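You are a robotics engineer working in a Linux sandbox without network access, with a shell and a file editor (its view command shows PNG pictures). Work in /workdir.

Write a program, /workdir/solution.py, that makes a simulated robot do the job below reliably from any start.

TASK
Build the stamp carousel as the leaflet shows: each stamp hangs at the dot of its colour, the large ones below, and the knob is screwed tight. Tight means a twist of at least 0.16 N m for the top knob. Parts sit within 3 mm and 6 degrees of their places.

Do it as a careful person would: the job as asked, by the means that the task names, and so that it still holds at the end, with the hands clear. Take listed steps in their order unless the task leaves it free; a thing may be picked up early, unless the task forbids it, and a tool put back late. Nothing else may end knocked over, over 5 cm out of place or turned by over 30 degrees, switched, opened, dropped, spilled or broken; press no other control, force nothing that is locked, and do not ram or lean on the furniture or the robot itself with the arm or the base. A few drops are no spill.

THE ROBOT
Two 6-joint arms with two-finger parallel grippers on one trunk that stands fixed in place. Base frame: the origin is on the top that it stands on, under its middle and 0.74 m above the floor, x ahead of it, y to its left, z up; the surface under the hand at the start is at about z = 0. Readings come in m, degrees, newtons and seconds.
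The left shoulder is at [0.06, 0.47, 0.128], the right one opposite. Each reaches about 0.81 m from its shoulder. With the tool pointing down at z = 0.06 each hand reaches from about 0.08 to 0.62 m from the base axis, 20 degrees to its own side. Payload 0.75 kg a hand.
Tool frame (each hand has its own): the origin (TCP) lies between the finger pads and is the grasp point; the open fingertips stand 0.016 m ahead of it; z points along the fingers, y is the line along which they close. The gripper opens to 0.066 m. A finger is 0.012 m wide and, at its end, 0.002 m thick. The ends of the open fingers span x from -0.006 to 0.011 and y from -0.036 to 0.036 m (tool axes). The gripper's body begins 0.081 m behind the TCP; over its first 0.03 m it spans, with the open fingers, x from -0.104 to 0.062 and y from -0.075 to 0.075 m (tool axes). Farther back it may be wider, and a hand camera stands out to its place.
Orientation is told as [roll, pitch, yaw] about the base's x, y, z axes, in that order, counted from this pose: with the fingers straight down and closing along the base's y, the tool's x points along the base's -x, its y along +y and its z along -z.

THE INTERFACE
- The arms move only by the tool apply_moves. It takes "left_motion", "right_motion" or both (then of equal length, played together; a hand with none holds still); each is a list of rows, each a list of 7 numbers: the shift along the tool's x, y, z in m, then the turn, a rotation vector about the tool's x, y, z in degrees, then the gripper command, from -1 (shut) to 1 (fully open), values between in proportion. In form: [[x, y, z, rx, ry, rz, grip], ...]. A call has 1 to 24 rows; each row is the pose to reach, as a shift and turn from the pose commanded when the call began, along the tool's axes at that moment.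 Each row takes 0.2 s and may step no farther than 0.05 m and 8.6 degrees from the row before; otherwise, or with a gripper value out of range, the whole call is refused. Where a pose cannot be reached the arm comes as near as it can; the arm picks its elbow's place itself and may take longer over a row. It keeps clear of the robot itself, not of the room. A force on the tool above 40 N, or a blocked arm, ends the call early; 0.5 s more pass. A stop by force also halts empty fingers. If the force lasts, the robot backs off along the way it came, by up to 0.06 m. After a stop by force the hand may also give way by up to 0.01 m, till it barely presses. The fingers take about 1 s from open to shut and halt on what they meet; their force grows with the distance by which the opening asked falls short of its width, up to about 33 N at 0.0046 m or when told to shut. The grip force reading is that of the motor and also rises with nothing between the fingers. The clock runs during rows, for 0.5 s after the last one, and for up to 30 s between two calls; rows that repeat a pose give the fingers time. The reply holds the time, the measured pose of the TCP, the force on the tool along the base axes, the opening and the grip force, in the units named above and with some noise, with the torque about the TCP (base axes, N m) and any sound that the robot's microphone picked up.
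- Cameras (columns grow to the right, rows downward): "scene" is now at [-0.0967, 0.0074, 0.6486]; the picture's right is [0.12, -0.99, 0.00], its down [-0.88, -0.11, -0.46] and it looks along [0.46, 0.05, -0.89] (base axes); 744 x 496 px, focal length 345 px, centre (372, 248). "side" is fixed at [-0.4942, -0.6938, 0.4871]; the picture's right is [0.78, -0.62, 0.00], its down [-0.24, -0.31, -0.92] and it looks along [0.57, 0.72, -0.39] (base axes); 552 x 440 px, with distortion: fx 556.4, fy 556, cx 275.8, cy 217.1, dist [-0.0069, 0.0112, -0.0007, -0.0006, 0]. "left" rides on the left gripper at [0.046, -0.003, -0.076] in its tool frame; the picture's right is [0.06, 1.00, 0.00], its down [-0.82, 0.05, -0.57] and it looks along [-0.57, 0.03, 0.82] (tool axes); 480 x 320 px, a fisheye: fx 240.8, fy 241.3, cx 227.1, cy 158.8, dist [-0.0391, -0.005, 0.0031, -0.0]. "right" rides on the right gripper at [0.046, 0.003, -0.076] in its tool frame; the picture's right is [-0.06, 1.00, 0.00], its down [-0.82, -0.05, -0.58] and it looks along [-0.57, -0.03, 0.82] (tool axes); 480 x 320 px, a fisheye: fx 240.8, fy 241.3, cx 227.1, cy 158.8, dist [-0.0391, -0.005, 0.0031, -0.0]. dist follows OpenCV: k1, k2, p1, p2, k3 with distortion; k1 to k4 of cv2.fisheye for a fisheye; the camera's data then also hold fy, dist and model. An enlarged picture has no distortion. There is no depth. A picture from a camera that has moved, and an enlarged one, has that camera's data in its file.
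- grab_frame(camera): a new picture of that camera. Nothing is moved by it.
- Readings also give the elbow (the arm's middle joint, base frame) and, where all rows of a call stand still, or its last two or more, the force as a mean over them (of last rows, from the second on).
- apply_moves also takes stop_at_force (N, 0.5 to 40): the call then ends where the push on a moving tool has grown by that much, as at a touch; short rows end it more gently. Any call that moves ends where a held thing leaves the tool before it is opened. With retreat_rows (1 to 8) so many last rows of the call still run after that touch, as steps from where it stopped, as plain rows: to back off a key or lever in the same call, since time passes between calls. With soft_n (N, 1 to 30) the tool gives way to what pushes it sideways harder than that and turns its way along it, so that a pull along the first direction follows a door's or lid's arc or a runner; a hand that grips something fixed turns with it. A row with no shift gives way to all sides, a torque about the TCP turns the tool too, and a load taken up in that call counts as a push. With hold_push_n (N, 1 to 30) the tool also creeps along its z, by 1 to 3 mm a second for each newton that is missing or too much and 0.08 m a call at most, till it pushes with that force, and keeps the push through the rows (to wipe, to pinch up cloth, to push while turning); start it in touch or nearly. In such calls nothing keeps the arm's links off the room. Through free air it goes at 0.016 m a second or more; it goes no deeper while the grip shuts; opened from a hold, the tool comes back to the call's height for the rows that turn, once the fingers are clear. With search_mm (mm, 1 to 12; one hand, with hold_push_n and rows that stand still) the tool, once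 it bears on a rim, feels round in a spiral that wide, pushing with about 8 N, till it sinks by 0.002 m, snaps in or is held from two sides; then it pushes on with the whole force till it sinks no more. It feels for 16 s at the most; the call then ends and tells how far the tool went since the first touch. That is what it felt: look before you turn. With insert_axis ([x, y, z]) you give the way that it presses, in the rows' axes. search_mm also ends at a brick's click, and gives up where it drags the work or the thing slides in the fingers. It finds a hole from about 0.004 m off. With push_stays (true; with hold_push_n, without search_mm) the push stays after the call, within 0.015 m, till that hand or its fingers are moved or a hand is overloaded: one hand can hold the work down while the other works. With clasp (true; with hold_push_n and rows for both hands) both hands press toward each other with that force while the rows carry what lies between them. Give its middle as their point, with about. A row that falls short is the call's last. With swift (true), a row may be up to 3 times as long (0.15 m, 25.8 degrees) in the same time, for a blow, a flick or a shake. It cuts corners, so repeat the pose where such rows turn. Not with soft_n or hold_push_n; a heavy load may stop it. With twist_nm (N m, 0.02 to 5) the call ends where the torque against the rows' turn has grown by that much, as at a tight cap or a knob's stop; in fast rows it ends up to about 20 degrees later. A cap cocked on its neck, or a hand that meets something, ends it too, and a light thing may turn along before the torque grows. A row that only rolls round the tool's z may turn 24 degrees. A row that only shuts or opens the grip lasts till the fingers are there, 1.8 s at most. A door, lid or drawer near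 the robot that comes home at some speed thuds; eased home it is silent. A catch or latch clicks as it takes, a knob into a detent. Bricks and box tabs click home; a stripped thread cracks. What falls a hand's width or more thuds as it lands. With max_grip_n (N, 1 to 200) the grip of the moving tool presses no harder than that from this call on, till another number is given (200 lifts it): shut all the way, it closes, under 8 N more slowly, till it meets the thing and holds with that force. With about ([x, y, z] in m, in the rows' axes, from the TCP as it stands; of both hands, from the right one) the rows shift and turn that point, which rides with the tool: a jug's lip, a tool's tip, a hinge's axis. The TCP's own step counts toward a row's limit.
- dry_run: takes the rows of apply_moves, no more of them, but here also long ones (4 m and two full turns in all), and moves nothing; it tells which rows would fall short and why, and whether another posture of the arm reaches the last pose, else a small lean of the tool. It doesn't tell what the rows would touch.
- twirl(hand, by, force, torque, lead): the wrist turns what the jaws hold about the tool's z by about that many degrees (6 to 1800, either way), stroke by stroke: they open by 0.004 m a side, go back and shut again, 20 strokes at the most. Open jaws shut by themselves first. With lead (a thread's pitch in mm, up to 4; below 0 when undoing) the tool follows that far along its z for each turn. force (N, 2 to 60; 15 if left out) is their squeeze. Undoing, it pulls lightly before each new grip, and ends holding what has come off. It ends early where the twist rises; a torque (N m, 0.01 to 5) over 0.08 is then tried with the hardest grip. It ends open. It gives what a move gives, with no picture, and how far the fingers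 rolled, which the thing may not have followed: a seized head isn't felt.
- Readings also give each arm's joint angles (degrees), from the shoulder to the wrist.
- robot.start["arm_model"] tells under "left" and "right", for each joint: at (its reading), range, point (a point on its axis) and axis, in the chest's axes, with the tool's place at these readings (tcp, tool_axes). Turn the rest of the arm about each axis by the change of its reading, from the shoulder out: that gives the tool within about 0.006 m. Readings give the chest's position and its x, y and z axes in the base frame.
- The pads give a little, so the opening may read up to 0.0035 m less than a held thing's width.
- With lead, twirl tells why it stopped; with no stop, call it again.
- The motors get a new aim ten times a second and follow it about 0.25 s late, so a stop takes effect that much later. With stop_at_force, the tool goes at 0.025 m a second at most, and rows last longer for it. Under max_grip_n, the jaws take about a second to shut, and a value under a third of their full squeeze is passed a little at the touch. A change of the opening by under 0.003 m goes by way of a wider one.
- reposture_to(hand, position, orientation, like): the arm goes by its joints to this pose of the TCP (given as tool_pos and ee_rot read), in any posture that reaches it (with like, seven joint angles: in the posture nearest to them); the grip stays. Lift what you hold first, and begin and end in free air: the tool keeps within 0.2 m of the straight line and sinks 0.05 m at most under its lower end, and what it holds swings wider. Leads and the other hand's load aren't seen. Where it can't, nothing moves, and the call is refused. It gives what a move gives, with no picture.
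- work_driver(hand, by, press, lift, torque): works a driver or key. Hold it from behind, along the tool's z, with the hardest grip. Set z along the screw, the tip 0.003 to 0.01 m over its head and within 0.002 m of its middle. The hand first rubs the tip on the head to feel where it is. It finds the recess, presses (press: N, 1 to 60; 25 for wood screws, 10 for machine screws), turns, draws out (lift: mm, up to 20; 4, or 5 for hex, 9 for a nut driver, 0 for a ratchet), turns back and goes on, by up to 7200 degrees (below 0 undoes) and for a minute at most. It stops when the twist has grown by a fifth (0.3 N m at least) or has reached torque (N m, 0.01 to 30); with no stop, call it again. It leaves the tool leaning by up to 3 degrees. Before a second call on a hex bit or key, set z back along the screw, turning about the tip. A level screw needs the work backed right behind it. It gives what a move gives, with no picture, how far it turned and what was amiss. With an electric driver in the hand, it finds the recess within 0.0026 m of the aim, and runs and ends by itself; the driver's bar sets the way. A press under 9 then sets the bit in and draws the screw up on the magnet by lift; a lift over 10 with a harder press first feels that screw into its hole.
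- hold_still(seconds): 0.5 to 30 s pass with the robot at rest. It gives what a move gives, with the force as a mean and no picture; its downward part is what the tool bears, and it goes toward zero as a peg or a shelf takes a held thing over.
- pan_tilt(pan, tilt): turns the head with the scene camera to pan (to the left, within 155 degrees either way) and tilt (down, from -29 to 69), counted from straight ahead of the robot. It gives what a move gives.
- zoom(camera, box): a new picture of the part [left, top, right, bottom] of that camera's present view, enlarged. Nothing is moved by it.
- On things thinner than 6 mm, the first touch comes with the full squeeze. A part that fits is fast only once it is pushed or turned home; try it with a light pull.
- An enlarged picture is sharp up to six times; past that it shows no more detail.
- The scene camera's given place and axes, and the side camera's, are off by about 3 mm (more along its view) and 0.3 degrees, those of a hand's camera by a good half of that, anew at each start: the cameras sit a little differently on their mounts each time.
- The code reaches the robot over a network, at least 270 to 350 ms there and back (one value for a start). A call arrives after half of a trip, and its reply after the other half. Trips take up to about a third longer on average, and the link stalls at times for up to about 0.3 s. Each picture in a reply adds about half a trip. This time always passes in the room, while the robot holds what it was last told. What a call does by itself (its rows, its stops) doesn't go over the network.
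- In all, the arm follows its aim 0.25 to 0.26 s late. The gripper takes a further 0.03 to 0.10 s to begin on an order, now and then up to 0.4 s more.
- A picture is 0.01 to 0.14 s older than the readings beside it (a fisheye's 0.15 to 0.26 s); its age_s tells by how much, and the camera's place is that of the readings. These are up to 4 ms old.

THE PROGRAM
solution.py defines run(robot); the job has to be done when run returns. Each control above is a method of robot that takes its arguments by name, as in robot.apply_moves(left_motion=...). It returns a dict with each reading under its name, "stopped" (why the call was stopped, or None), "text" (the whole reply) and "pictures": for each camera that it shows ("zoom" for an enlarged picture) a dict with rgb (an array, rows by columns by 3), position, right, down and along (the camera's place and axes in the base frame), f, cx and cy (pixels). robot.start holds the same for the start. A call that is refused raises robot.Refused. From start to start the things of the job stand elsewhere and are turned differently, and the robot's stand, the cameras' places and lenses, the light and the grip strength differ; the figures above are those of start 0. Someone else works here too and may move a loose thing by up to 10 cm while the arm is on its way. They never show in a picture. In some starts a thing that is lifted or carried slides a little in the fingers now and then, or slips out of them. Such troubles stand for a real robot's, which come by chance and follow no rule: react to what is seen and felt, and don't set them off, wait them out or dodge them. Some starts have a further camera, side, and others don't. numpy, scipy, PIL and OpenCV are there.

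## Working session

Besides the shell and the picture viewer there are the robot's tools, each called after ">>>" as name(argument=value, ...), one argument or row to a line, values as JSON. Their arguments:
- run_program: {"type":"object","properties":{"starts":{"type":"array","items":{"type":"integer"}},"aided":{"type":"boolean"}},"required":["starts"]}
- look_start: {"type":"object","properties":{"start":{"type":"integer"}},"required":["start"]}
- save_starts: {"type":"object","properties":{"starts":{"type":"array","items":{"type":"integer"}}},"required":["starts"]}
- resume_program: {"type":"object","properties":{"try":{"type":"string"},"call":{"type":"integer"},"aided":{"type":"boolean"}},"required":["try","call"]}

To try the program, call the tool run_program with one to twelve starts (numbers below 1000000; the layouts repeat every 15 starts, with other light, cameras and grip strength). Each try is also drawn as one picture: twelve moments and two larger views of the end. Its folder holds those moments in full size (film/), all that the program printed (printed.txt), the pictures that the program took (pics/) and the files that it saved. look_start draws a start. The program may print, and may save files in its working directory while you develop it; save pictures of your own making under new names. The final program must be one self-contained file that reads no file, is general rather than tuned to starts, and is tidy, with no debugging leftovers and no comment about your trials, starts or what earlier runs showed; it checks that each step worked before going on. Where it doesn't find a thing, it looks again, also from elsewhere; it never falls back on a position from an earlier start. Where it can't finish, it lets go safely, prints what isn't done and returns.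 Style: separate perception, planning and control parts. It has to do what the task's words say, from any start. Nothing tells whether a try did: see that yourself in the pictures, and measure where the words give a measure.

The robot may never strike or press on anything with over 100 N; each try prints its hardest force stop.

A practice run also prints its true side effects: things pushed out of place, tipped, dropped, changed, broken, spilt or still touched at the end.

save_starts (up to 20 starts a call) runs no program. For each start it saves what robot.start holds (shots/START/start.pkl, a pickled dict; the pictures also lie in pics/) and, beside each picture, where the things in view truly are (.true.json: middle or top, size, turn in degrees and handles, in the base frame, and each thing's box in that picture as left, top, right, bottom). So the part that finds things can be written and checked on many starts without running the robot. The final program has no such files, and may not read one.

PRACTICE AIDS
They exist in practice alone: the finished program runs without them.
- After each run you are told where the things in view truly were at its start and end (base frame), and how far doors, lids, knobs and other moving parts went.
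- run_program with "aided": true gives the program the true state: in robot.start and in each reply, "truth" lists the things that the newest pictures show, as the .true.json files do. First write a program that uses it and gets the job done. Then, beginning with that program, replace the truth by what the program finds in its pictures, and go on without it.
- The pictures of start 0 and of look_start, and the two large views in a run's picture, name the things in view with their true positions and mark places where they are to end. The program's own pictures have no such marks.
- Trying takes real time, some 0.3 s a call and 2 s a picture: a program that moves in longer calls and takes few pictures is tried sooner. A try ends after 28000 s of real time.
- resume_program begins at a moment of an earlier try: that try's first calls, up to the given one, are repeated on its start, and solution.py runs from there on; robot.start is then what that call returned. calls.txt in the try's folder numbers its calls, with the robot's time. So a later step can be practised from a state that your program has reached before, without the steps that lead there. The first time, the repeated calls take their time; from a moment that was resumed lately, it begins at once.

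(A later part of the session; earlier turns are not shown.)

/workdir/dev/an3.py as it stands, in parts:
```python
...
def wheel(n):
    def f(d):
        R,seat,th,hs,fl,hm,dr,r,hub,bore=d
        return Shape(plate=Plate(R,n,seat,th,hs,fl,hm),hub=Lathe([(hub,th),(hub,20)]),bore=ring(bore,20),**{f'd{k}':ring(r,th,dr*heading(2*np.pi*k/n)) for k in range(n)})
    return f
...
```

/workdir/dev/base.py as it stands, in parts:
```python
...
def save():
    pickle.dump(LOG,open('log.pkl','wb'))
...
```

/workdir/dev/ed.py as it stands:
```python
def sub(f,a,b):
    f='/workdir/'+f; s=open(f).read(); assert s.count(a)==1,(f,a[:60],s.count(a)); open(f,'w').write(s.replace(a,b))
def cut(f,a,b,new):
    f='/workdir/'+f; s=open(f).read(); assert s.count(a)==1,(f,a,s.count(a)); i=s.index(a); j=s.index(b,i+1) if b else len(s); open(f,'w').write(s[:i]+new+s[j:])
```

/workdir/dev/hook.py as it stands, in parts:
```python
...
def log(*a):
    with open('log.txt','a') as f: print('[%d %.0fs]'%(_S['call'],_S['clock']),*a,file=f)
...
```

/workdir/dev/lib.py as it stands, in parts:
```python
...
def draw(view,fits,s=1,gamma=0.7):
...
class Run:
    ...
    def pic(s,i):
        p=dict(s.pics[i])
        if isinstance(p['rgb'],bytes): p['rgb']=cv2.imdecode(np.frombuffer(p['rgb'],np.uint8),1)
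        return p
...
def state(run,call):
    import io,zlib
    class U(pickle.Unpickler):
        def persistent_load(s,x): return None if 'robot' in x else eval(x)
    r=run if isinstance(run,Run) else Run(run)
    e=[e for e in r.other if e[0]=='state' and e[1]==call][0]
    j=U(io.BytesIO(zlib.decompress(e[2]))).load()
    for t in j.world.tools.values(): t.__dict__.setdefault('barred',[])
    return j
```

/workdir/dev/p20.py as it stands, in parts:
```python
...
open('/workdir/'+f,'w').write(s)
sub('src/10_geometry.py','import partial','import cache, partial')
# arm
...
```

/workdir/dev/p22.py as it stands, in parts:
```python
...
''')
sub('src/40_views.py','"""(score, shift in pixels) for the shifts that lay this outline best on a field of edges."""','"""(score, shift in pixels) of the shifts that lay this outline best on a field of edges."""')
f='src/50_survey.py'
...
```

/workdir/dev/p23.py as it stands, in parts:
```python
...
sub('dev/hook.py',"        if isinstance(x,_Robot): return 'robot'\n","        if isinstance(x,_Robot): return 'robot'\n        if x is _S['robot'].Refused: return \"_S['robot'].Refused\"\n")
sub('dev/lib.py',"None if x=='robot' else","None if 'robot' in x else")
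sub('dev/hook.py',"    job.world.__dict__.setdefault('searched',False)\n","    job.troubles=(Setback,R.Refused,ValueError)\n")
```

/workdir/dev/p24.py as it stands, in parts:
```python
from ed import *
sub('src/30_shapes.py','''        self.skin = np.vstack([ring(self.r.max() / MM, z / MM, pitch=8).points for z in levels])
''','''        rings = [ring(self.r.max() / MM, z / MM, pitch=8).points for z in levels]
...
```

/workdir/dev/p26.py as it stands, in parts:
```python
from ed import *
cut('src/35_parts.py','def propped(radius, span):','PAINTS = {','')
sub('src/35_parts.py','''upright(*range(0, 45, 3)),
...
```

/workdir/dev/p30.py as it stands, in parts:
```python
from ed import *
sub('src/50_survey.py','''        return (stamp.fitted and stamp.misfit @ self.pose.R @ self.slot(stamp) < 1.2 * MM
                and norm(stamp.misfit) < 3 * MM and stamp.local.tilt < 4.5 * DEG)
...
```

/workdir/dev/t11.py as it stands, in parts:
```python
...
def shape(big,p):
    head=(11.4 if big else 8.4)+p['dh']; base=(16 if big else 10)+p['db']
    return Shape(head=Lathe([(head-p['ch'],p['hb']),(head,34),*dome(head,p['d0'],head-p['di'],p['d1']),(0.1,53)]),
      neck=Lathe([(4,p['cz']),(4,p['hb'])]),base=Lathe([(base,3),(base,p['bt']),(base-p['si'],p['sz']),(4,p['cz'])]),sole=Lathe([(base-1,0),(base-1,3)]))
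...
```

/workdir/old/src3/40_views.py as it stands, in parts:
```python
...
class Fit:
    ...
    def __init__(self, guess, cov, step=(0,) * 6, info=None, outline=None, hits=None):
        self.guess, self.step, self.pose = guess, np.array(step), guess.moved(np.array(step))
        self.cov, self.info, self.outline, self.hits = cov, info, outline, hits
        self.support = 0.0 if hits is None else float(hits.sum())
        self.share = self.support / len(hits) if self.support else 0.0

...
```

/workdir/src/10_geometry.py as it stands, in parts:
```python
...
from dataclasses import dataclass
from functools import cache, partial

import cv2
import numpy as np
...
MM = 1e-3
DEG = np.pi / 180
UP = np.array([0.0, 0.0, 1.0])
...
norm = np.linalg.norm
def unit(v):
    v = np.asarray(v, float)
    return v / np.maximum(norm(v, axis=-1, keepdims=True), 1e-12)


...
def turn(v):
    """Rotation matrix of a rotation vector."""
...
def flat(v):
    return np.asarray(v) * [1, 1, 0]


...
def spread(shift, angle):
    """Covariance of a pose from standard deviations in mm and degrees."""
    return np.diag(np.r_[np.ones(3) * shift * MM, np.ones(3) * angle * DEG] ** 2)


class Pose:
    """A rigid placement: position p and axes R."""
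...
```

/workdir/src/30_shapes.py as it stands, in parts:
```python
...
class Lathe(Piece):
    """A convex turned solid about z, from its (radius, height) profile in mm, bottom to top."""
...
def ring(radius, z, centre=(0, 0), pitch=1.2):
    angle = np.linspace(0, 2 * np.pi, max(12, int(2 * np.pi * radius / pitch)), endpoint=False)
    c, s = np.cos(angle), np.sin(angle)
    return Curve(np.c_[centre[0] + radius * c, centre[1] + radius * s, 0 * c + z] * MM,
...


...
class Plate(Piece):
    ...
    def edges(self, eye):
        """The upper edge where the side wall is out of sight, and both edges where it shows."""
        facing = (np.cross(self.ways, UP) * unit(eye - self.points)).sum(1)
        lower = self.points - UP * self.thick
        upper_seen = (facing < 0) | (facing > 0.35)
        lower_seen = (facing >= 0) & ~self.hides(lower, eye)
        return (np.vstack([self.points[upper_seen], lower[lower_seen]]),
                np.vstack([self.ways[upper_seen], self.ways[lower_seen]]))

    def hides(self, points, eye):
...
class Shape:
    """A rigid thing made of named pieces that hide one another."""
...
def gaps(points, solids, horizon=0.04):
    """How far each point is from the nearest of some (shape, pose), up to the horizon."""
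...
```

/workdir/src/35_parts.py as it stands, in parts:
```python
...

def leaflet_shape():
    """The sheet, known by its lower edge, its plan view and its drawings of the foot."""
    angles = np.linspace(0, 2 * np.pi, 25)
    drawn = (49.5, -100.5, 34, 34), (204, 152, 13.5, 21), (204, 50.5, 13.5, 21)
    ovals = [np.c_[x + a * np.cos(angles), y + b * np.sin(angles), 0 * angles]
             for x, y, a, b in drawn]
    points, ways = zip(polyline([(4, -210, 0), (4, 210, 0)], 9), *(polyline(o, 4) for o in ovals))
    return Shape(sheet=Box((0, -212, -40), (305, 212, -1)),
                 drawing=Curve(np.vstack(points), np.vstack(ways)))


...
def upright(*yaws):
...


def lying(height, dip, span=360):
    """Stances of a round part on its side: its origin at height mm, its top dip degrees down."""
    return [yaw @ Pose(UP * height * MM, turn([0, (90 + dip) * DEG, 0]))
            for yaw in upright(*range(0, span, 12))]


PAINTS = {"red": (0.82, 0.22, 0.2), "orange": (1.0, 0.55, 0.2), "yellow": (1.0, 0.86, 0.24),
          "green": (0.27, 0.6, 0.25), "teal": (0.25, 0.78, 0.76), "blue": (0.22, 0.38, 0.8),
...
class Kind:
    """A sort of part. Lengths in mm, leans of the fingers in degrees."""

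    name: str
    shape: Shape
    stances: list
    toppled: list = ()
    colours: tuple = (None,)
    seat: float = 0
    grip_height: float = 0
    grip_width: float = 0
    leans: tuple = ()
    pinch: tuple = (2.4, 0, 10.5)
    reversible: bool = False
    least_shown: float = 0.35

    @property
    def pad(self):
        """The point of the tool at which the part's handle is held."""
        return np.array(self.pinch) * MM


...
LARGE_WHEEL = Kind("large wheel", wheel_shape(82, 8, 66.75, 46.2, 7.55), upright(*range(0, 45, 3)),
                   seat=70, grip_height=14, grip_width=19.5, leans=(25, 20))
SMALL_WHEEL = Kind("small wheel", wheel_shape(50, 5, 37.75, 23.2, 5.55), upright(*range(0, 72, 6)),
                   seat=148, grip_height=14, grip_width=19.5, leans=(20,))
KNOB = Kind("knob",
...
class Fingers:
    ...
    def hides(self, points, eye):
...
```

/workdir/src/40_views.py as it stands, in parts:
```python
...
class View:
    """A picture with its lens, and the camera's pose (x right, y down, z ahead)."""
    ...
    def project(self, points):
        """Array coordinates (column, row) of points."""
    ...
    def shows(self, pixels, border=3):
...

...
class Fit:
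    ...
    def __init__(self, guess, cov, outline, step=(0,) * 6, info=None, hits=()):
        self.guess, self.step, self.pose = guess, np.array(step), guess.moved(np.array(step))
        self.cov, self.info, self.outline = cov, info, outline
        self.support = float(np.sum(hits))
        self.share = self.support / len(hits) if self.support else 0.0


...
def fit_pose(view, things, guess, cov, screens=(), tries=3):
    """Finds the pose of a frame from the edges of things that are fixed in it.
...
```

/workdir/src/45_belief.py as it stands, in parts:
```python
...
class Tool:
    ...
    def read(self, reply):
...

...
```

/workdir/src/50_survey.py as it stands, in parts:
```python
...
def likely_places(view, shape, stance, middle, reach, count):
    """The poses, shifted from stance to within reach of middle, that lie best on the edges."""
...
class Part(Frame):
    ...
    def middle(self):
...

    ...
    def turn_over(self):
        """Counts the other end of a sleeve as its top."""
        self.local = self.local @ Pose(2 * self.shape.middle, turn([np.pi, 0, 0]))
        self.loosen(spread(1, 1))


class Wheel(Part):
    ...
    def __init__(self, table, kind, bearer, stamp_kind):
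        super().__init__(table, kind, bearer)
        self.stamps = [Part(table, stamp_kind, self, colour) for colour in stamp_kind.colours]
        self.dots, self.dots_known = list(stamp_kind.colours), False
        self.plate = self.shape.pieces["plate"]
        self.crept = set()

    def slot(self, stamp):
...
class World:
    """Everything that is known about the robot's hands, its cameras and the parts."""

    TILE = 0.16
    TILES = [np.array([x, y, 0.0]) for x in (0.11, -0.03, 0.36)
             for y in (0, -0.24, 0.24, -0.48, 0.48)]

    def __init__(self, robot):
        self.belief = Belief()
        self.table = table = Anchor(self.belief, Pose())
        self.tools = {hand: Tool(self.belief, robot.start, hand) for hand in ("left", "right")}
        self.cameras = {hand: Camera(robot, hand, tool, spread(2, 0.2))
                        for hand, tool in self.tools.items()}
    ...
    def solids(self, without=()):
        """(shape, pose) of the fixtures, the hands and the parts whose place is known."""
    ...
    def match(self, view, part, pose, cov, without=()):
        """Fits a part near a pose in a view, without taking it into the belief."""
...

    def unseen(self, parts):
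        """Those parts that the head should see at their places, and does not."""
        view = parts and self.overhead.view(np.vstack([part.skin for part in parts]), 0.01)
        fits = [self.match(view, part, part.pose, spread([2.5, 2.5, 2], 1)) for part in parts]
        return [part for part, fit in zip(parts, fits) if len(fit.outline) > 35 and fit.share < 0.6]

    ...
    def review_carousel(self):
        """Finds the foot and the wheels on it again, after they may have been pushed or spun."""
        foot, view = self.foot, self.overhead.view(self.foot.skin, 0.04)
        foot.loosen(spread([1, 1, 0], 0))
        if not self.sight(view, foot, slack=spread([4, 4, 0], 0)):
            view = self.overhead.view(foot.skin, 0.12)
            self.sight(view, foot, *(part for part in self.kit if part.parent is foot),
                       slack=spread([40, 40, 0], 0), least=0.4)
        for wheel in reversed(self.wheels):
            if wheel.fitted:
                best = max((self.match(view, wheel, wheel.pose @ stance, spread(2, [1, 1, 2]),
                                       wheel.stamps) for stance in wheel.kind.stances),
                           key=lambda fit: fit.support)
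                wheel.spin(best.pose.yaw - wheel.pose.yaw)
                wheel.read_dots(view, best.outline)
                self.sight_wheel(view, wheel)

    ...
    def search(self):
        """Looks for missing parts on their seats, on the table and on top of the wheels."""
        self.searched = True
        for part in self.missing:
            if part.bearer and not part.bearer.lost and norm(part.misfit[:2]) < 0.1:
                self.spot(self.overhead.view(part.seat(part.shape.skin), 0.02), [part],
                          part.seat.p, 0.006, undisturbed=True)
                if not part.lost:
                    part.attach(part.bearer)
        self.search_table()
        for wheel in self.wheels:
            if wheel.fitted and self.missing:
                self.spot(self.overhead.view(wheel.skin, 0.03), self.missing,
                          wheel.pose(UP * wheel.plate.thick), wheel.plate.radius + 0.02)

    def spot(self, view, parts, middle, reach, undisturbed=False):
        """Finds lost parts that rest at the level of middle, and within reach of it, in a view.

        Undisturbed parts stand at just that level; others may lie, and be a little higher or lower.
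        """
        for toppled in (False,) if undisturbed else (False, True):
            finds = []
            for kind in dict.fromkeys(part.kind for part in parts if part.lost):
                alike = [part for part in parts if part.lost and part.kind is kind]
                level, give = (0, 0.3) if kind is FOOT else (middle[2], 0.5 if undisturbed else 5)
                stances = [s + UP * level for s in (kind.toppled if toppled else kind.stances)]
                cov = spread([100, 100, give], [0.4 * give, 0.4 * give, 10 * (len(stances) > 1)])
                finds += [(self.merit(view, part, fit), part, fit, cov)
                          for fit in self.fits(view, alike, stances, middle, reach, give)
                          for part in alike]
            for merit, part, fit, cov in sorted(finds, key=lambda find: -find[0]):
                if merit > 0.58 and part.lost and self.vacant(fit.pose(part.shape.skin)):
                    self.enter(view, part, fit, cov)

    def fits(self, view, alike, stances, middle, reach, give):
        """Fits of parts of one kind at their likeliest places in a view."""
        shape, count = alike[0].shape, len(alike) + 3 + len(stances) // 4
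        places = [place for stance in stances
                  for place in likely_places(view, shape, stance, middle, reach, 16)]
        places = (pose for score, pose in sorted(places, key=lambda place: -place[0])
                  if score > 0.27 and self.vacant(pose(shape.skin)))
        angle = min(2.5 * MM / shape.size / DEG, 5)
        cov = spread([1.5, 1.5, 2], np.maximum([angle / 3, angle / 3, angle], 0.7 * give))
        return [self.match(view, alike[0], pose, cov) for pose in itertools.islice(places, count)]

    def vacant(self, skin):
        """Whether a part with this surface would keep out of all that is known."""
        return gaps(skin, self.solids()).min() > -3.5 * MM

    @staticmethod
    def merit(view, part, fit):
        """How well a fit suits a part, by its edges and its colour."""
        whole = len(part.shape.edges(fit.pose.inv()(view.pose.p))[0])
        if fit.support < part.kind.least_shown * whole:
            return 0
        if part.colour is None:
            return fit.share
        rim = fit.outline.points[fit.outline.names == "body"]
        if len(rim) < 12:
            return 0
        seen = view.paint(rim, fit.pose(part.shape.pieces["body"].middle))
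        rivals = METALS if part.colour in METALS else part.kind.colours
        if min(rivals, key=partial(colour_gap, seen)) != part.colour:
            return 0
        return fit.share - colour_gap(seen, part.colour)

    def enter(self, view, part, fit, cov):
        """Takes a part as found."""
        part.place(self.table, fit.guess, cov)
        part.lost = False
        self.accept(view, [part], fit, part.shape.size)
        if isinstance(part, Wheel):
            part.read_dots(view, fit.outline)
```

```bash
cd /workdir/dev; cat ed.py; cat > p31.py <<'E'
from ed import *
sub('src/30_shapes.py','''        """The upper edge where the side wall is out of sight, and both edges where it shows."""
        facing = (np.cross(self.ways, UP) * unit(eye - self.points)).sum(1)
        lower = self.points - UP * self.thick
        upper_seen = (facing < 0) | (facing > 0.35)
        lower_seen = (facing >= 0) & ~self.hides(lower, eye)
        return (np.vstack([self.points[upper_seen], lower[lower_seen]]),
                np.vstack([self.ways[upper_seen], self.ways[lower_seen]]))
''','''        """The near edge where the side wall is out of sight, and both edges where it shows."""
        near, far = (self.points - UP * self.thick * under for under in (eye[2] < 0, eye[2] >= 0))
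        facing = (np.cross(self.ways, UP) * unit(eye - near)).sum(1)
        near_seen = (facing < 0) | (facing > 0.35)
        far_seen = (facing >= 0) & ~self.hides(far, eye)
        return (np.vstack([near[near_seen], far[far_seen]]),
                np.vstack([self.ways[near_seen], self.ways[far_seen]]))
''')
sub('src/35_parts.py','''def leaflet_shape():''','''def blank_wheel_shape(radius):
    return Shape(plate=Lathe([(radius, 0), (radius, 4)], 2), hub=Lathe([(9.75, 4), (9.75, 20)]),
                 bore=ring(5.15, 20))


def leaflet_shape():''')
sub('src/35_parts.py','''PAINTS = {''','''def propped(radius):
    """Stances of a wheel that leans on something with its rim down, or stands on its hub."""
    return [Pose(UP * 20 * MM, turn([np.pi, 0, 0]))] + [
        yaw @ Pose(UP * (radius * np.sin(lean * DEG) + 3) * MM, turn([0, lean * DEG, 0]))
        for lean, pitch in ((0, 360), (8, 90), (17, 36), (25, 20), (32, 20))
        for yaw in upright(*range(0, 360, pitch))]


PAINTS = {''')
sub('src/35_parts.py','''    least_shown: float = 0.35
''','''    least_shown: float = 0.35
    blank: Shape = None
''')
sub('src/35_parts.py','''                   seat=70, grip_height=14, grip_width=19.5, leans=(25, 20))''','''                   propped(82), seat=70, grip_height=14, grip_width=19.5, leans=(25, 20),
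                   blank=blank_wheel_shape(82))''')
sub('src/35_parts.py','''                   seat=148, grip_height=14, grip_width=19.5, leans=(20,))''','''                   propped(50), seat=148, grip_height=14, grip_width=19.5, leans=(20,),
                   blank=blank_wheel_shape(50))''')
sub('src/40_views.py','''        self.cov, self.info, self.outline = cov, info, outline
''','''        self.cov, self.info, self.outline, self.hits = cov, info, outline, hits
''')
sub('src/50_survey.py','''                finds += [(self.merit(view, part, fit), part, fit, cov)
                          for fit in self.fits(view, alike, stances, middle, reach, give)
''','''                shape = (toppled and kind.blank) or kind.shape
                finds += [(self.merit(view, part, fit), part, fit, cov)
                          for fit in self.fits(view, alike, shape, stances, middle, reach, give)
''')
cut('src/50_survey.py','    def fits(self, view','    def vacant(','''    def fits(self, view, alike, shape, stances, middle, reach, give):
        """Fits of parts of one kind at the likeliest places of their shape, or of its blank."""
        part, count = alike[0], len(alike) + 3 + min(len(stances) // 4, 8)
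        places = [place for stance in stances
                  for place in likely_places(view, shape, stance, middle, reach, 16)]
        places = (pose for score, pose in sorted(places, key=lambda place: -place[0])
                  if score > 0.27 and self.vacant(pose(shape.skin)))
        if shape is not part.shape:
            fits = [fit_pose(view, [(shape, Pose())], pose, spread([4, 4, 8], 5), tries=1)
                    for pose in itertools.islice(places, count)]
            return [self.best_turn(view, part, fit.pose, spread([2, 2, 4], 3))
                    for fit in sorted(fits, key=lambda fit: -fit.support)[:2]]
        angle = min(2.5 * MM / shape.size / DEG, 5)
        cov = spread([1.5, 1.5, 2], np.maximum([angle / 3, angle / 3, angle], 0.7 * give))
        return [self.match(view, part, pose, cov) for pose in itertools.islice(places, count)]

''')
sub('src/50_survey.py','''    def unseen(self, parts):''','''    def best_turn(self, view, wheel, pose, cov):
        """Fits a wheel near a pose, however it is turned about its hub."""
        return max((self.match(view, wheel, pose @ stance, cov, wheel.stamps)
                    for stance in wheel.kind.stances), key=lambda fit: fit.support)

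    def unseen(self, parts):''')
sub('src/50_survey.py','''                best = max((self.match(view, wheel, wheel.pose @ stance, spread(2, [1, 1, 2]),
                                       wheel.stamps) for stance in wheel.kind.stances),
                           key=lambda fit: fit.support)
''','''                best = self.best_turn(view, wheel, wheel.pose, spread(2, [1, 1, 2]))
''')
sub('src/50_survey.py','''        if part.colour is None:
            return fit.share
''','''        if isinstance(part, Wheel):
            face = fit.hits[fit.outline.names != "plate"]
            return min(fit.share, face.mean() + 0.1 if len(face) else 0.75 * fit.share)
        if part.colour is None:
            return fit.share
''')
E
python3 p31.py
cat > t27.py <<'E'
from lib import *
import re,time
from PIL import Image
from multiprocessing import Pool
def cases():
    for d in sorted(glob.glob('/workdir/runs/0[123]*')):
        if d.split('/')[-1][:3] not in RUNS: continue
        L=open(d+'/log.txt').read()
        for m in re.finditer(r'SETBACK the (\w+) wheel slipped.*?\[(\d+) \d+s\] == recover',L,re.S): yield d.split('/')[-1],m[1],int(m[2])
def one(x):
    n,nm,c=x; R=Run(n); j=state(R,c); w=j.world; part=getattr(w,nm+'_wheel')
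    for t in w.tools.values(): t.read(R.calls[min(k for k in R.kw if k>c)][2])
    ks=[k for k in R.kw if k>c and R.kw[k]['camera']=='scene' and k<c+30]
    T=[t for k in ks for t in R.calls[k][2].get('truth',[]) if nm+' wheel' in t['name']]
    if not T: return None
    T=T[min(1,len(T)-1)]; ctr=np.array(T['centre'])
    def mk(k):
        v=View(R.pic(k),w.overhead); v.pose=w.overhead.pose; return v
    v=min((mk(k) for k in ks if R.pic(k)['f']<1000),key=lambda v:norm(v.project(ctr)-v.size/2))
    t=time.time(); best=[]
    m0=World.merit
    def m(v,p,f): r=m0(v,p,f); best.append((r,f)); return r
    w.merit=m
    tile=min(World.TILES,key=lambda t:norm(t-ctr))
    w.spot(v,[part],tile+UP*.004,.16) if ctr[2]<.07 else w.spot(v,[part],w.large_wheel.pose(UP*.004),.102)
    if not best: print(n,nm,'no candidates',ctr); return None
    r,f=max(best,key=lambda x:x[0])
    print(n,nm,'LOST' if part.lost else 'found','%.2f share %.2f'%(r,f.share),np.round((f.pose(part.shape.middle)-ctr)*1e3),'tilt %.0f true %s'%(f.pose.tilt/DEG,T['tilt']),'gap %.1f'%(gaps(f.pose(part.shape.skin),w.solids([part])).min()*1e3),len(best),'%.1fs'%(time.time()-t),flush=True)
    im=draw(v,f); u=v.project(ctr); rr=int(.11*v.focal[0]/norm(ctr-v.pose.p)); return cv2.resize(cv2.getRectSubPix(im,(2*rr,2*rr),tuple(map(float,u))),(240,240))
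RUNS=sys.argv[1:] or ('019','028','030','033')
cv2.setNumThreads(1)
with Pool(4) as p: ims=[i for i in p.map(one,list(cases()),1) if i is not None]
ims+=[ims[0]*0]*(-len(ims)%8)
Image.fromarray(np.vstack([np.hstack(ims[k:k+8]) for k in range(0,len(ims),8)])).save('/workdir/pics/a.png')
E
nproc; OMP_NUM_THREADS=1 python3 t27.py
```

```text
def sub(f,a,b):
    f='/workdir/'+f; s=open(f).read(); assert s.count(a)==1,(f,a[:60],s.count(a)); open(f,'w').write(s.replace(a,b))
def cut(f,a,b,new):
    f='/workdir/'+f; s=open(f).read(); assert s.count(a)==1,(f,a,s.count(a)); i=s.index(a); j=s.index(b,i+1) if b else len(s); open(f,'w').write(s[:i]+new+s[j:])
2multiprocessing.pool.RemoteTraceback: 
"""
Traceback (most recent call last):
  File "/workdir/dev/t27.py", line 12, in one
    for t in w.tools.values(): t.read(R.calls[min(k for k in R.kw if k>c)][2])
                               ~~~~~~^^^^^^^^^^^^^^^^^^^^^^^^^^^^^^^^^^^^^^^^^
  File "/workdir/src/45_belief.py", line 104, in read
    angles = Rotation.from_euler("xyz", reply[f"{self.hand}_ee_rot"], degrees=True)
                                        ~~~~~^^^^^^^^^^^^^^^^^^^^^^^
KeyError: 'left_ee_rot'
"""

The above exception was the direct cause of the following exception:

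Traceback (most recent call last):
  File "/workdir/dev/t27.py", line 32, in <module>
    with Pool(4) as p: ims=[i for i in p.map(one,list(cases()),1) if i is not None]
                                       ~~~~~^^^^^^^^^^^^^^^^^^^^^
KeyError: 'left_ee_rot'
```

```bash
cd /workdir/dev; sed -i "s/t.read(R.calls\[min(k for k in R.kw if k>c)\]\[2\])/t.read(R.calls[max(m for m in R.calls if m<min(k for k in R.kw if k>c) and 'left_ee_rot' in R.calls[m][2])][2])/; s/Pool(4)/Pool(2)/" t27.py; OMP_NUM_THREADS=1 python3 t27.py
```

```text
019_start34 small found 0.81 share 0.81 [ 1.  0. -1.] tilt 4 true 7 gap 18.2 1 1.6s
019_start34 small found 0.80 share 0.80 [ 1.  0. -2.] tilt 4 true 8 gap 21.1 1 1.6s
019_start36 small found 0.83 share 0.83 [-5.  3. -8.] tilt 6 true 10 gap -0.1 1 1.7s
019_start35 large found 0.82 share 0.82 [ 5. -0.  2.] tilt 25 true 25 gap 1.0 2 8.5s
019_start37 large LOST 0.17 share 0.51 [ 3. -4. 17.] tilt 25 true 155 gap -3.6 1 8.1s
028_start2 small found 0.83 share 0.83 [-3.  2. -2.] tilt 3 true 7 gap 15.5 1 1.7s
028_start8 large found 0.88 share 0.88 [ 3.  1. -3.] tilt 1 true 0 gap -1.4 5 1.7s
028_start6 large found 0.84 share 0.84 [-3.  4. -8.] tilt 5 true 5 gap 0.1 4 2.2s
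030_start71 small found 0.82 share 0.82 [ 6.  3. -4.] tilt 5 true 10 gap -0.1 2 2.1s
033_start1 large found 0.86 share 0.86 [ 9.  4. -9.] tilt 4 true 5 gap 0.2 3 1.3s
033_start1 small found 0.69 share 0.69 [  3.   4. -10.] tilt 5 true 10 gap -2.2 3 1.6s
033_start1 small found 0.69 share 0.69 [  3.   5. -10.] tilt 5 true 10 gap -2.2 3 2.3s
028_start8 small no candidates [0.18 0.09 0.09]
033_start10 large found 0.79 share 0.79 [  9.   3. -12.] tilt 9 true 11 gap 1.8 5 2.3s
033_start10 small found 0.93 share 0.93 [ 6.  3. -3.] tilt 1 true 0 gap 5.1 3 2.2s
033_start13 large found 0.65 share 0.65 [  3.   5. -12.] tilt 8 true 11 gap -0.4 1 1.7s
033_start13 small found 0.80 share 0.80 [-6.  3. -6.] tilt 6 true 10 gap -0.9 1 2.0s
033_start12 large found 0.85 share 0.85 [-3. -0.  0.] tilt 25 true 25 gap 1.4 2 7.7s
033_start2 large found 0.84 share 0.84 [-1.  3.  2.] tilt 6 true 6 gap 1.9 2 7.8s
033_start4 large found 0.75 share 0.75 [  8.   7. -11.] tilt 4 true 6 gap -1.8 3 1.8s
033_start3 large found 0.75 share 0.75 [0. 1. 0.] tilt 27 true 27 gap 0.5 2 9.0s
033_start5 large found 0.84 share 0.84 [ 4.  1. -8.] tilt 5 true 5 gap 1.4 3 1.8s
033_start5 small found 0.82 share 0.82 [ 3. -1. -0.] tilt 3 true 6 gap 18.6 2 2.3s
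033_start6 large found 0.84 share 0.84 [ -3.   3. -10.] tilt 4 true 5 gap 0.6 3 1.8s
033_start4 small found 0.64 share 0.85 [0. 1. 2.] tilt 180 true 180 gap 18.9 2 10.4s
033_start7 large found 0.74 share 0.74 [  3.   7. -13.] tilt 5 true 7 gap -1.6 4 1.4s
033_start7 small found 0.94 share 0.94 [-3.  3. -3.] tilt 1 true 0 gap -0.4 7 1.7s
033_start8 large found 0.84 share 0.84 [  5.   3. -10.] tilt 4 true 5 gap 1.5 4 1.5s
033_start6 small no candidates [0.07 0.07 0.01]
033_start9 large found 0.84 share 0.84 [  7.   5. -10.] tilt 5 true 5 gap 0.6 3 2.0s
033_start9 small found 0.87 share 0.87 [ 2.  1. -0.] tilt 4 true 6 gap 16.7 2 1.9s
033_start8 small found 0.71 share 0.95 [3. 1. 1.] tilt 179 true 180 gap 11.2 2 9.7s
```

View /workdir/pics/a.png

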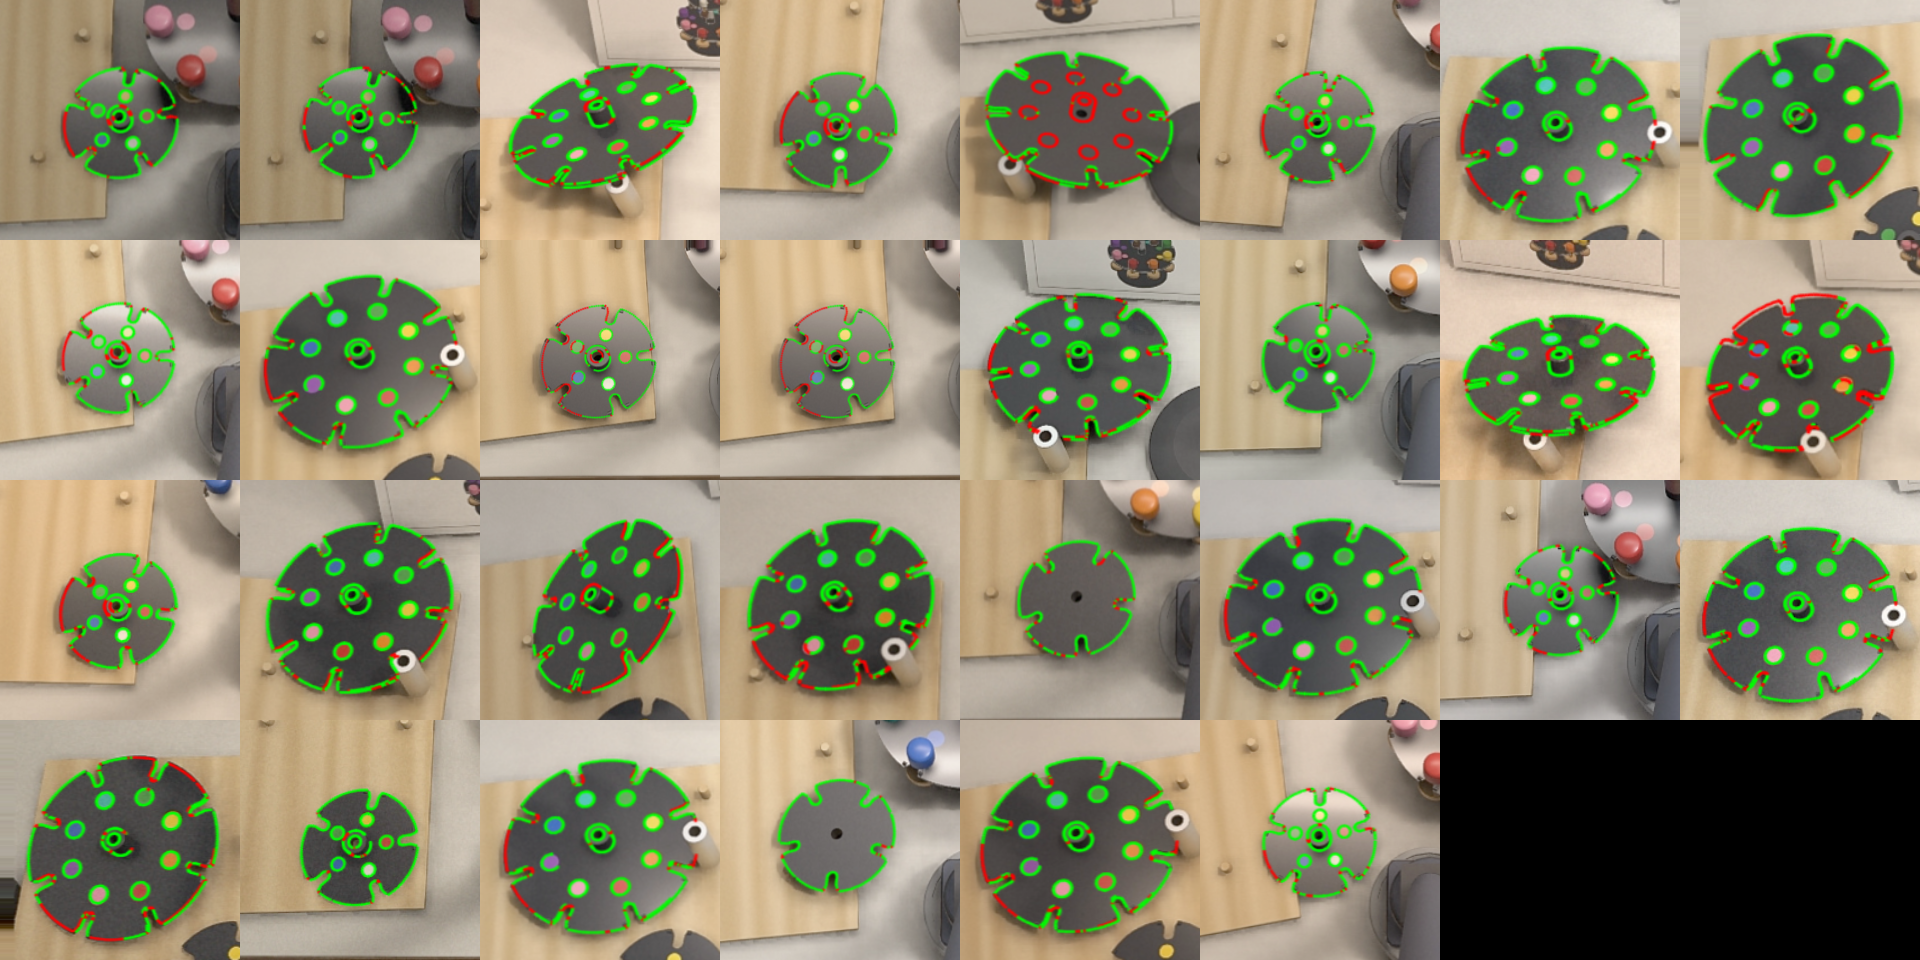

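```bash
cd /workdir; cp old/src7/35_parts.py old/src7/50_survey.py src/; cd dev; cat > p32.py <<'E'
from ed import *
sub('src/35_parts.py','''PAINTS = {''','''def propped(radius):
    """Stances of a disc that lies on top of something, or leans on it with its rim down."""
    return [Pose(UP * 17 * MM)] + [
        yaw @ Pose(UP * (radius * np.sin(lean * DEG) + 2) * MM, turn([0, lean * DEG, 0]))
        for lean, pitch in ((0, 360), (8, 90), (17, 36), (25, 20), (32, 20))
        for yaw in upright(*range(0, 360, pitch))]


PAINTS = {''')
sub('src/50_survey.py','''    def unseen(self, parts):''','''    def best_turn(self, view, wheel, pose, cov):
        """Fits a wheel near a pose, however it is turned about its hub."""
        return max((self.match(view, wheel, pose @ stance, cov, wheel.stamps)
                    for stance in wheel.kind.stances), key=lambda fit: fit.support)

    def unseen(self, parts):''')
sub('src/50_survey.py','''                best = max((self.match(view, wheel, wheel.pose @ stance, spread(2, [1, 1, 2]),
                                       wheel.stamps) for stance in wheel.kind.stances),
                           key=lambda fit: fit.support)
''','''                best = self.best_turn(view, wheel, wheel.pose, spread(2, [1, 1, 2]))
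''')
sub('src/50_survey.py','''        if part.colour is None:
            return fit.share
''','''        if isinstance(part, Wheel):
            face = fit.hits[fit.outline.names != "plate"]
            return min(fit.share, face.mean() + 0.2 if len(face) > 60 else 0.8 * fit.share)
        if part.colour is None:
            return fit.share
''')
sub('src/50_survey.py','''        """
        for toppled in (False,)''','''        """
        for wheel in self.wheels:
            if wheel in parts and not undisturbed:
                self.spot_fallen(view, wheel, middle, reach)
        for toppled in (False,)''')
sub('src/50_survey.py','''                if merit > 0.58 and part.lost and self.vacant(fit.pose(part.shape.skin)):
                    self.enter(view, part, fit, cov)
''','''                if merit > self.LEAST_MERIT and part.lost and self.vacant(part, fit.pose):
                    self.enter(view, part, fit, cov)

    def spot_fallen(self, view, wheel, middle, reach):
        """Finds a wheel that may lean on something or be upside down; at first as a plain disc."""
        radius, thick = wheel.plate.radius / MM, wheel.plate.thick
        disc = Shape(plate=Lathe([(radius, 0), (radius, thick / MM)], 2),
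                     hub=wheel.shape.pieces["hub"], bore=wheel.shape.pieces["bore"])
        places = [(score, pose) for stance in propped(radius) for score, pose in likely_places(
            view, disc, stance + UP * middle[2], middle, reach, 3)
            if score > 0.27 and self.vacant(wheel, pose)]
        discs = [fit_pose(view, [(disc, Pose())], pose, spread([4, 4, 8], 5), tries=1)
                 for _, pose in nlargest(10, places, key=lambda place: place[0])]
        fits = [self.best_turn(view, wheel, fit.pose @ side, spread([2, 2, 4], 3))
                for fit in nlargest(2, discs, key=lambda fit: fit.support)
                for side in (Pose(), upside_down(thick))]
        best = max(fits, key=partial(self.merit, view, wheel), default=None)
        if best and self.merit(view, wheel, best) > self.LEAST_MERIT:
            self.enter(view, wheel, best, spread([100, 100, 6], [4, 4, 10]))
''')
sub('src/50_survey.py','''self.vacant(pose(shape.skin)))''','''self.vacant(alike[0], pose))''')
cut('src/50_survey.py','    def vacant(','    @staticmethod','''    def vacant(self, part, pose):
        """Whether a part at a pose would keep out of all that is known, or nearly."""
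        overlap = -gaps(pose(part.shape.skin), self.solids()).min()
        return overlap < (12 if isinstance(part, Wheel) else 3.5) * MM

''')
sub('src/50_survey.py','''    TILE = 0.16
''','''    LEAST_MERIT = 0.58
    TILE = 0.16
''')
sub('src/50_survey.py','''Pose(2 * self.shape.middle, turn([np.pi, 0, 0]))''','''upside_down(2 * self.shape.middle[2])''')
sub('src/35_parts.py','''def lying(''','''def upside_down(height):
    return Pose(UP * height, turn([np.pi, 0, 0]))


def lying(''')
sub('src/10_geometry.py','''from functools import cache, partial
''','''from functools import cache, partial
from heapq import nlargest
''')
E
python3 p32.py; OMP_NUM_THREADS=1 python3 t27.py
```

```text
019_start34 small found 0.89 share 0.89 [-0. -1.  5.] tilt 7 true 7 gap 19.0 5 8.8s
019_start34 small found 0.86 share 0.86 [ 0. -1.  3.] tilt 8 true 8 gap 21.4 5 9.1s
019_start35 large found 0.82 share 0.82 [ 5. -0.  2.] tilt 25 true 25 gap 1.0 5 7.5s
019_start36 small found 0.93 share 0.93 [-6.  0. -0.] tilt 11 true 10 gap 0.9 5 8.4s
019_start37 large found 0.63 share 0.79 [-3. -1.  2.] tilt 155 true 155 gap -0.6 5 7.4s
028_start2 small found 0.88 share 0.88 [-4.  1.  2.] tilt 6 true 7 gap 14.9 5 8.0s
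028_start6 large found 0.91 share 0.91 [-6.  1. -1.] tilt 5 true 5 gap 1.5 5 6.3s
028_start8 large found 0.89 share 0.89 [ 0. -1.  3.] tilt 0 true 0 gap -0.0 5 6.8s
028_start8 small found 0.63 share 0.78 [ 4.  3. -1.] tilt 178 true 180 gap -2.0 3 4.6s
030_start71 small found 0.97 share 0.97 [4. 0. 4.] tilt 10 true 10 gap 4.1 5 7.8s
033_start1 large found 0.91 share 0.91 [ 6.  1. -1.] tilt 4 true 5 gap 0.7 5 6.1s
033_start1 small found 0.98 share 0.98 [2. 2. 2.] tilt 12 true 10 gap 6.2 5 7.9s
033_start1 small found 0.98 share 0.98 [1. 1. 2.] tilt 12 true 10 gap 6.2 5 9.5s
033_start10 large found 0.85 share 0.85 [2. 1. 1.] tilt 11 true 11 gap 2.9 5 6.9s
033_start10 small found 0.93 share 0.93 [5. 2. 2.] tilt 1 true 0 gap 4.0 5 9.8s
033_start12 large found 0.85 share 0.85 [-3. -0.  0.] tilt 25 true 25 gap 2.3 5 7.4s
033_start13 large found 0.83 share 0.83 [-4.  2.  0.] tilt 11 true 11 gap 4.0 5 7.1s
033_start13 small found 0.92 share 0.92 [-7.  0.  2.] tilt 12 true 10 gap 3.5 5 7.2s
033_start2 large found 0.84 share 0.84 [-1.  3.  1.] tilt 6 true 6 gap 1.9 5 8.0s
033_start3 large found 0.75 share 0.75 [0. 1. 0.] tilt 27 true 27 gap 0.6 5 9.7s
033_start4 large found 0.83 share 0.83 [2. 3. 1.] tilt 6 true 6 gap 1.6 5 8.5s
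033_start5 large found 0.89 share 0.89 [-0. -2.  1.] tilt 5 true 5 gap 1.8 5 8.0s
033_start4 small LOST 0.00 share 0.22 [-49. 226.  30.] tilt 28 true 180 gap -7.1 5 11.7s
033_start5 small found 0.88 share 0.88 [ 2. -2.  5.] tilt 7 true 6 gap 19.1 5 8.7s
033_start6 large found 0.91 share 0.91 [-8. -1.  2.] tilt 5 true 5 gap 1.7 5 8.7s
033_start7 large found 0.85 share 0.85 [-3.  0.  1.] tilt 7 true 7 gap 5.0 5 7.0s
033_start6 small found 0.92 share 0.92 [-8. -1. 10.] tilt 2 true 0 gap -10.0 5 10.0s
033_start7 small found 0.94 share 0.94 [-4.  2.  0.] tilt 0 true 0 gap -0.7 5 9.8s
033_start8 large found 0.90 share 0.90 [-0. -2.  2.] tilt 5 true 5 gap 3.0 5 8.9s
033_start8 small found 0.76 share 0.95 [3. 1. 1.] tilt 179 true 180 gap 11.4 5 8.7s
033_start9 large found 0.87 share 0.87 [2. 1. 1.] tilt 5 true 5 gap 1.1 5 8.5s
033_start9 small found 0.88 share 0.88 [-1. -1. 12.] tilt 7 true 6 gap 13.4 5 7.8s
```

```bash
cd /workdir/dev; cat > p33.py <<'E'
from ed import *
cut('src/50_survey.py','    def spot_fallen(','    def fits(','''    def spot_fallen(self, view, wheel, middle, reach):
        """Finds a wheel that may lean on something or be upside down; at first as a plain disc."""
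        places = [place for stance in propped(wheel.plate.radius) for place in likely_places(
            view, wheel.blank, stance + UP * middle[2], middle, reach, 4)]
        poses = list(self.promising(wheel, places))
        for _ in range(3):
            near = [pose for pose in poses if norm(flat(pose.p - poses[0].p)) < 0.03]
            poses = [pose for pose in poses if pose not in near]
            discs = [fit_pose(view, [(wheel.blank, Pose())], pose, spread([4, 4, 8], 5), tries=1)
                     for pose in near[:8]]
            fits = [self.best_turn(view, wheel, disc.pose @ side, spread([2, 2, 4], 3))
                    for disc in sorted(discs, key=lambda disc: -disc.support)[:2]
                    for side in (Pose(), upside_down(wheel.plate.thick)) if disc.share > 0.35]
            best = max(fits, key=partial(self.merit, view, wheel), default=None)
            if best and self.merit(view, wheel, best) > self.LEAST_MERIT:
                return self.enter(view, wheel, best, spread([100, 100, 6], [4, 4, 10]))

''')
sub('src/50_survey.py','''        places = (pose for score, pose in sorted(places, key=lambda place: -place[0])
                  if score > 0.27 and self.vacant(alike[0], pose))
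''','')
sub('src/50_survey.py','''        return [self.match(view, alike[0], pose, cov) for pose in itertools.islice(places, count)]
''','''        return [self.match(view, alike[0], pose, cov)
                for pose in itertools.islice(self.promising(alike[0], places), count)]

    def promising(self, part, places):
        """Of some (score, pose), the poses that are worth a fit, the best first."""
        return (pose for score, pose in sorted(places, key=lambda place: -place[0])
                if score > 0.27 and self.vacant(part, pose))
''')
sub('src/50_survey.py','''        self.crept = set()
''','''        disc = Lathe(np.array([(self.plate.radius, z) for z in (0, self.plate.thick)]) / MM, 2)
        self.blank = Shape(disc=disc, hub=self.shape.pieces["hub"], bore=self.shape.pieces["bore"])
        self.crept = set()
''')
sub('src/35_parts.py','''Pose(UP * (radius * np.sin(lean * DEG) + 2) * MM, turn''','''Pose(UP * (radius * np.sin(lean * DEG) + 2 * MM), turn''')
sub('src/10_geometry.py','''from heapq import nlargest
''','')
sub('dev/lib.py','''    for t in j.world.tools.values(): t.__dict__.setdefault('barred',[])
''','''    for t in j.world.tools.values(): t.__dict__.setdefault('barred',[])
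    for w in j.world.wheels:
        w.blank=Shape(disc=Lathe([(w.plate.radius/MM,0),(w.plate.radius/MM,4)],2),hub=w.shape.pieces['hub'],bore=w.shape.pieces['bore']); w.__dict__.setdefault('crept',set())
''')
E
python3 p33.py; OMP_NUM_THREADS=1 python3 t27.py | awk '{print}' | grep -E "LOST|true (1[58].|2.)|033_start6 small|no cand"; cat resume.py; sed -n 70,200p hook.py
```

```text
019_start35 large found 0.82 share 0.82 [ 5. -0.  2.] tilt 25 true 25 gap 1.0 8 7.0s
019_start37 large found 0.63 share 0.79 [-3. -1.  2.] tilt 155 true 155 gap -0.6 8 9.1s
028_start8 small found 0.63 share 0.78 [ 4.  3. -1.] tilt 178 true 180 gap -2.0 3 5.2s
033_start12 large found 0.85 share 0.85 [-3. -0.  0.] tilt 25 true 25 gap 2.3 10 8.6s
033_start3 large found 0.75 share 0.75 [0. 1. 0.] tilt 27 true 27 gap 0.6 5 9.9s
033_start4 small LOST 0.00 share 0.29 [-137.  226.   29.] tilt 30 true 180 gap 40.0 15 10.6s
033_start6 small found 0.92 share 0.92 [-8. -1. 10.] tilt 2 true 0 gap -10.0 5 6.2s
033_start8 small LOST 0.00 share 0.21 [-74. 202.  15.] tilt 35 true 180 gap -1.1 8 9.0s
from lib import *
import base64
r=Run(sys.argv[1]); c=int(sys.argv[2]); s=[e for e in r.other if e[0]=='state' and e[1]==c][0]
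open('/workdir/solution.py','a').write('\n_CALL=%d\n_STATE=%r\n'%(c,base64.b64encode(s[2])))
    g=getattr(cls,name)
    def f(self,*a,**k):
        if before: before(self,*a,**k)
        c=_S['call']; t=_time.process_time(); r=g(self,*a,**k); _S['dc']=_S['call']-c; _S['dt']=_time.process_time()-t
        if after: after(r,self,*a,**k)
        return r
    setattr(cls,name,f)
def _st(A): return 'F %s w %.1f'%(_S['robot'].last.get(A.hand+'_wrist_force'),A.tool.width*1e3)+(' load %s %s'%(P(A.load.pose),TR(A.load)) if A.load else '')
_wrap(Arm,'settle',lambda r,A,pose,point,*a,**k: _S['dc'] and log('    settle',_S['dc'],np.round((A.pose(point)-pose(point))*1e3,1),'trim',A.trim/DEG))
_wrap(Arm,'glide',lambda r,A,*p,**k: log('    glide miss',np.round((A.pose.p-p[-1].p)*1e3,1),_st(A)))
_wrap(Arm,'travel',lambda r,A,p,**k: log('    travel',A.hand,np.round(p.p*1e3),'miss',np.round((A.pose.p-p.p)*1e3,1),'q',np.round(A.tool.q/DEG),_st(A)))
_wrap(Arm,'grip',lambda r,A,*a,**k: log('    grip',a,_S['robot'].last.get(A.hand+'_grasp_force'),_st(A)))
def _route(r,p,goal):
    Q=[p.tool.q,*r]; log('    route',[np.round(p.tool.pose_at(q).p*1e3).tolist() for q in r[:2]],'worst',[round(float(p.costs(joint_steps(p.chain,a,b,.011,6*DEG)).max()),1) for a,b in zip(Q,Q[1:])],'%.1fs'%_S['dt'])
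_wrap(Planner,'route',_route)
_wrap(World,'enter',lambda r,W,v,part,fit,cov: log('  found',part.name,'fit',fit._n,'%.2f'%W.merit(v,part,fit),P(part.pose),TR(part)))
def _sighted(r,W,v,*parts,**k):
    p=parts[0]
    if len(parts)>1: log('    offsets',v.camera.name,getattr(v.camera.parent,'offsets',np.zeros(1))/DEG)
    elif not r: log('    UNSEEN',p.name,v.camera.name)
    elif isinstance(p.parent,Wheel):
        d=p.local(UP*HEAD_BOTTOM)-UP*HEAD_BOTTOM-p.parent.hook(p); s=p.parent.slot(p); log('    hung',p.name,v.camera.name,'rad/tan/z',np.round(np.array([d@s,d@np.cross(UP,s),d[2]])*1e3,1),'tilt %.1f'%(p.local.tilt/DEG),TR(p))
    elif p.held: log('    held',p.name,v.camera.name,np.round((p.local(UP*p.kind.grip_height*MM)-p.kind.pad)*1e3,1),np.round(p.local.axis[:2]/DEG,1),TR(p))
    else: log('    seen',p.name,v.camera.name,P(p.pose),TR(p))
_wrap(World,'sight',_sighted)
class _Pk(_pk.Pickler):
    def persistent_id(s,x):
        if isinstance(x,_Robot): return 'robot'
        if x is _S['robot'].Refused: return "_S['robot'].Refused"
        if isinstance(x,type) and globals().get(x.__name__) is x and x.__module__==Pose.__module__: return x.__name__
        if isinstance(x,Kind): return _NAMES[id(x.shape)]
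        if isinstance(x,Shape): n=_NAMES[id(x)]; return n if n=='PEG' else 'MAST[%s][0]'%n[4:] if n[:4]=='MAST' else n+'.shape'
        if isinstance(x,Plate): return ('LARGE' if x.slots==8 else 'SMALL')+'_WHEEL.shape.pieces["plate"]'
        if isinstance(x,np.ndarray) and x.ndim==3: return 'None'
class _Un(_pk.Unpickler):
    def persistent_load(s,x): return _S['robot'] if x=='robot' else eval(x)
def _snap(name):
    def f(job,*a,**k):
        b=_io.BytesIO(); _Pk(b).dump(job); _rec('state',_S['call'],_zl.compress(b.getvalue())); log('==',name,*[getattr(x,'name',getattr(x,'hand',x)) for x in a])
    return f
for _n in ('thread','hang_next','inspect','start_knob','recover','tighten','finish'): _wrap(Job,_n,before=_snap(_n))
for _n in ('orient','take','set_down','look_closer','spot_from'): _wrap(Handler,_n,before=lambda s,*a,_n=_n,**k: log('  --',_n,*[getattr(x,'name',getattr(x,'hand','')) for x in a]))
_wrap(Arm,'roll',lambda r,A,d: log('    roll %.0f twist %.2f'%(d,A.twist),[(t['centre'][:2],t['yaw']) for t in (_S['robot'].truth or [])[:1]]))
_wrap(World,'lose',lambda r,W,p: log('  LOSE',p.name,P(p.pose),TR(p)))
def _sb(self,m): Exception.__init__(self,m); log('SETBACK',m)
Setback.__init__=_sb
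_M=[]
_wrap(World,'match',lambda r,W,v,p,*a,**k: _M.append('%s:%d %.2f/%d'%(''.join(w[:2] for w in p.name.split()[:2]),r._n,r.share,r.support)))
_wrap(World,'unseen',lambda r,W,p: log('    stock',*_M),lambda *a: _M.clear())
def _patch(job,R):
    job.troubles=(Setback,R.Refused,ValueError)
    for a in job.handler.arms.values(): a.tool.clock=R.start['clock']; a.__dict__.setdefault('girth',a.load.kind.grip_width*MM if a.load else .02)
def _traced(cls,name):
    g=getattr(cls,name)
    def f(*a,**k):
        try: return g(*a,**k)
        except ValueError: log(_tb.format_exc()); raise
    setattr(cls,name,f)
for _n in ('thread','hang_next','inspect','start_knob','recover','tighten'): _traced(Job,_n)
_traced(Handler,'survey')
_wrap(Handler,'take',before=lambda s,a,p,g,**k: p.standing or log('    grasp w %.1f lean %.0f'%(g.width*1e3,180-g.pose.tilt/DEG)))
def run(robot):
    R=_Robot(robot)
    try:
        if '_STATE' in globals(): _S['call']=_CALL; job=_Un(_io.BytesIO(_zl.decompress(_b64.b64decode(_STATE)))).load(); _patch(job,R)
        else: job=Job(R)
        globals().get('experiment',Job.run)(job); _snap('end')(job)
    except Exception: log(_tb.format_exc()); print(_tb.format_exc()[-300:])
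    log('cpu',_time.process_time())
```

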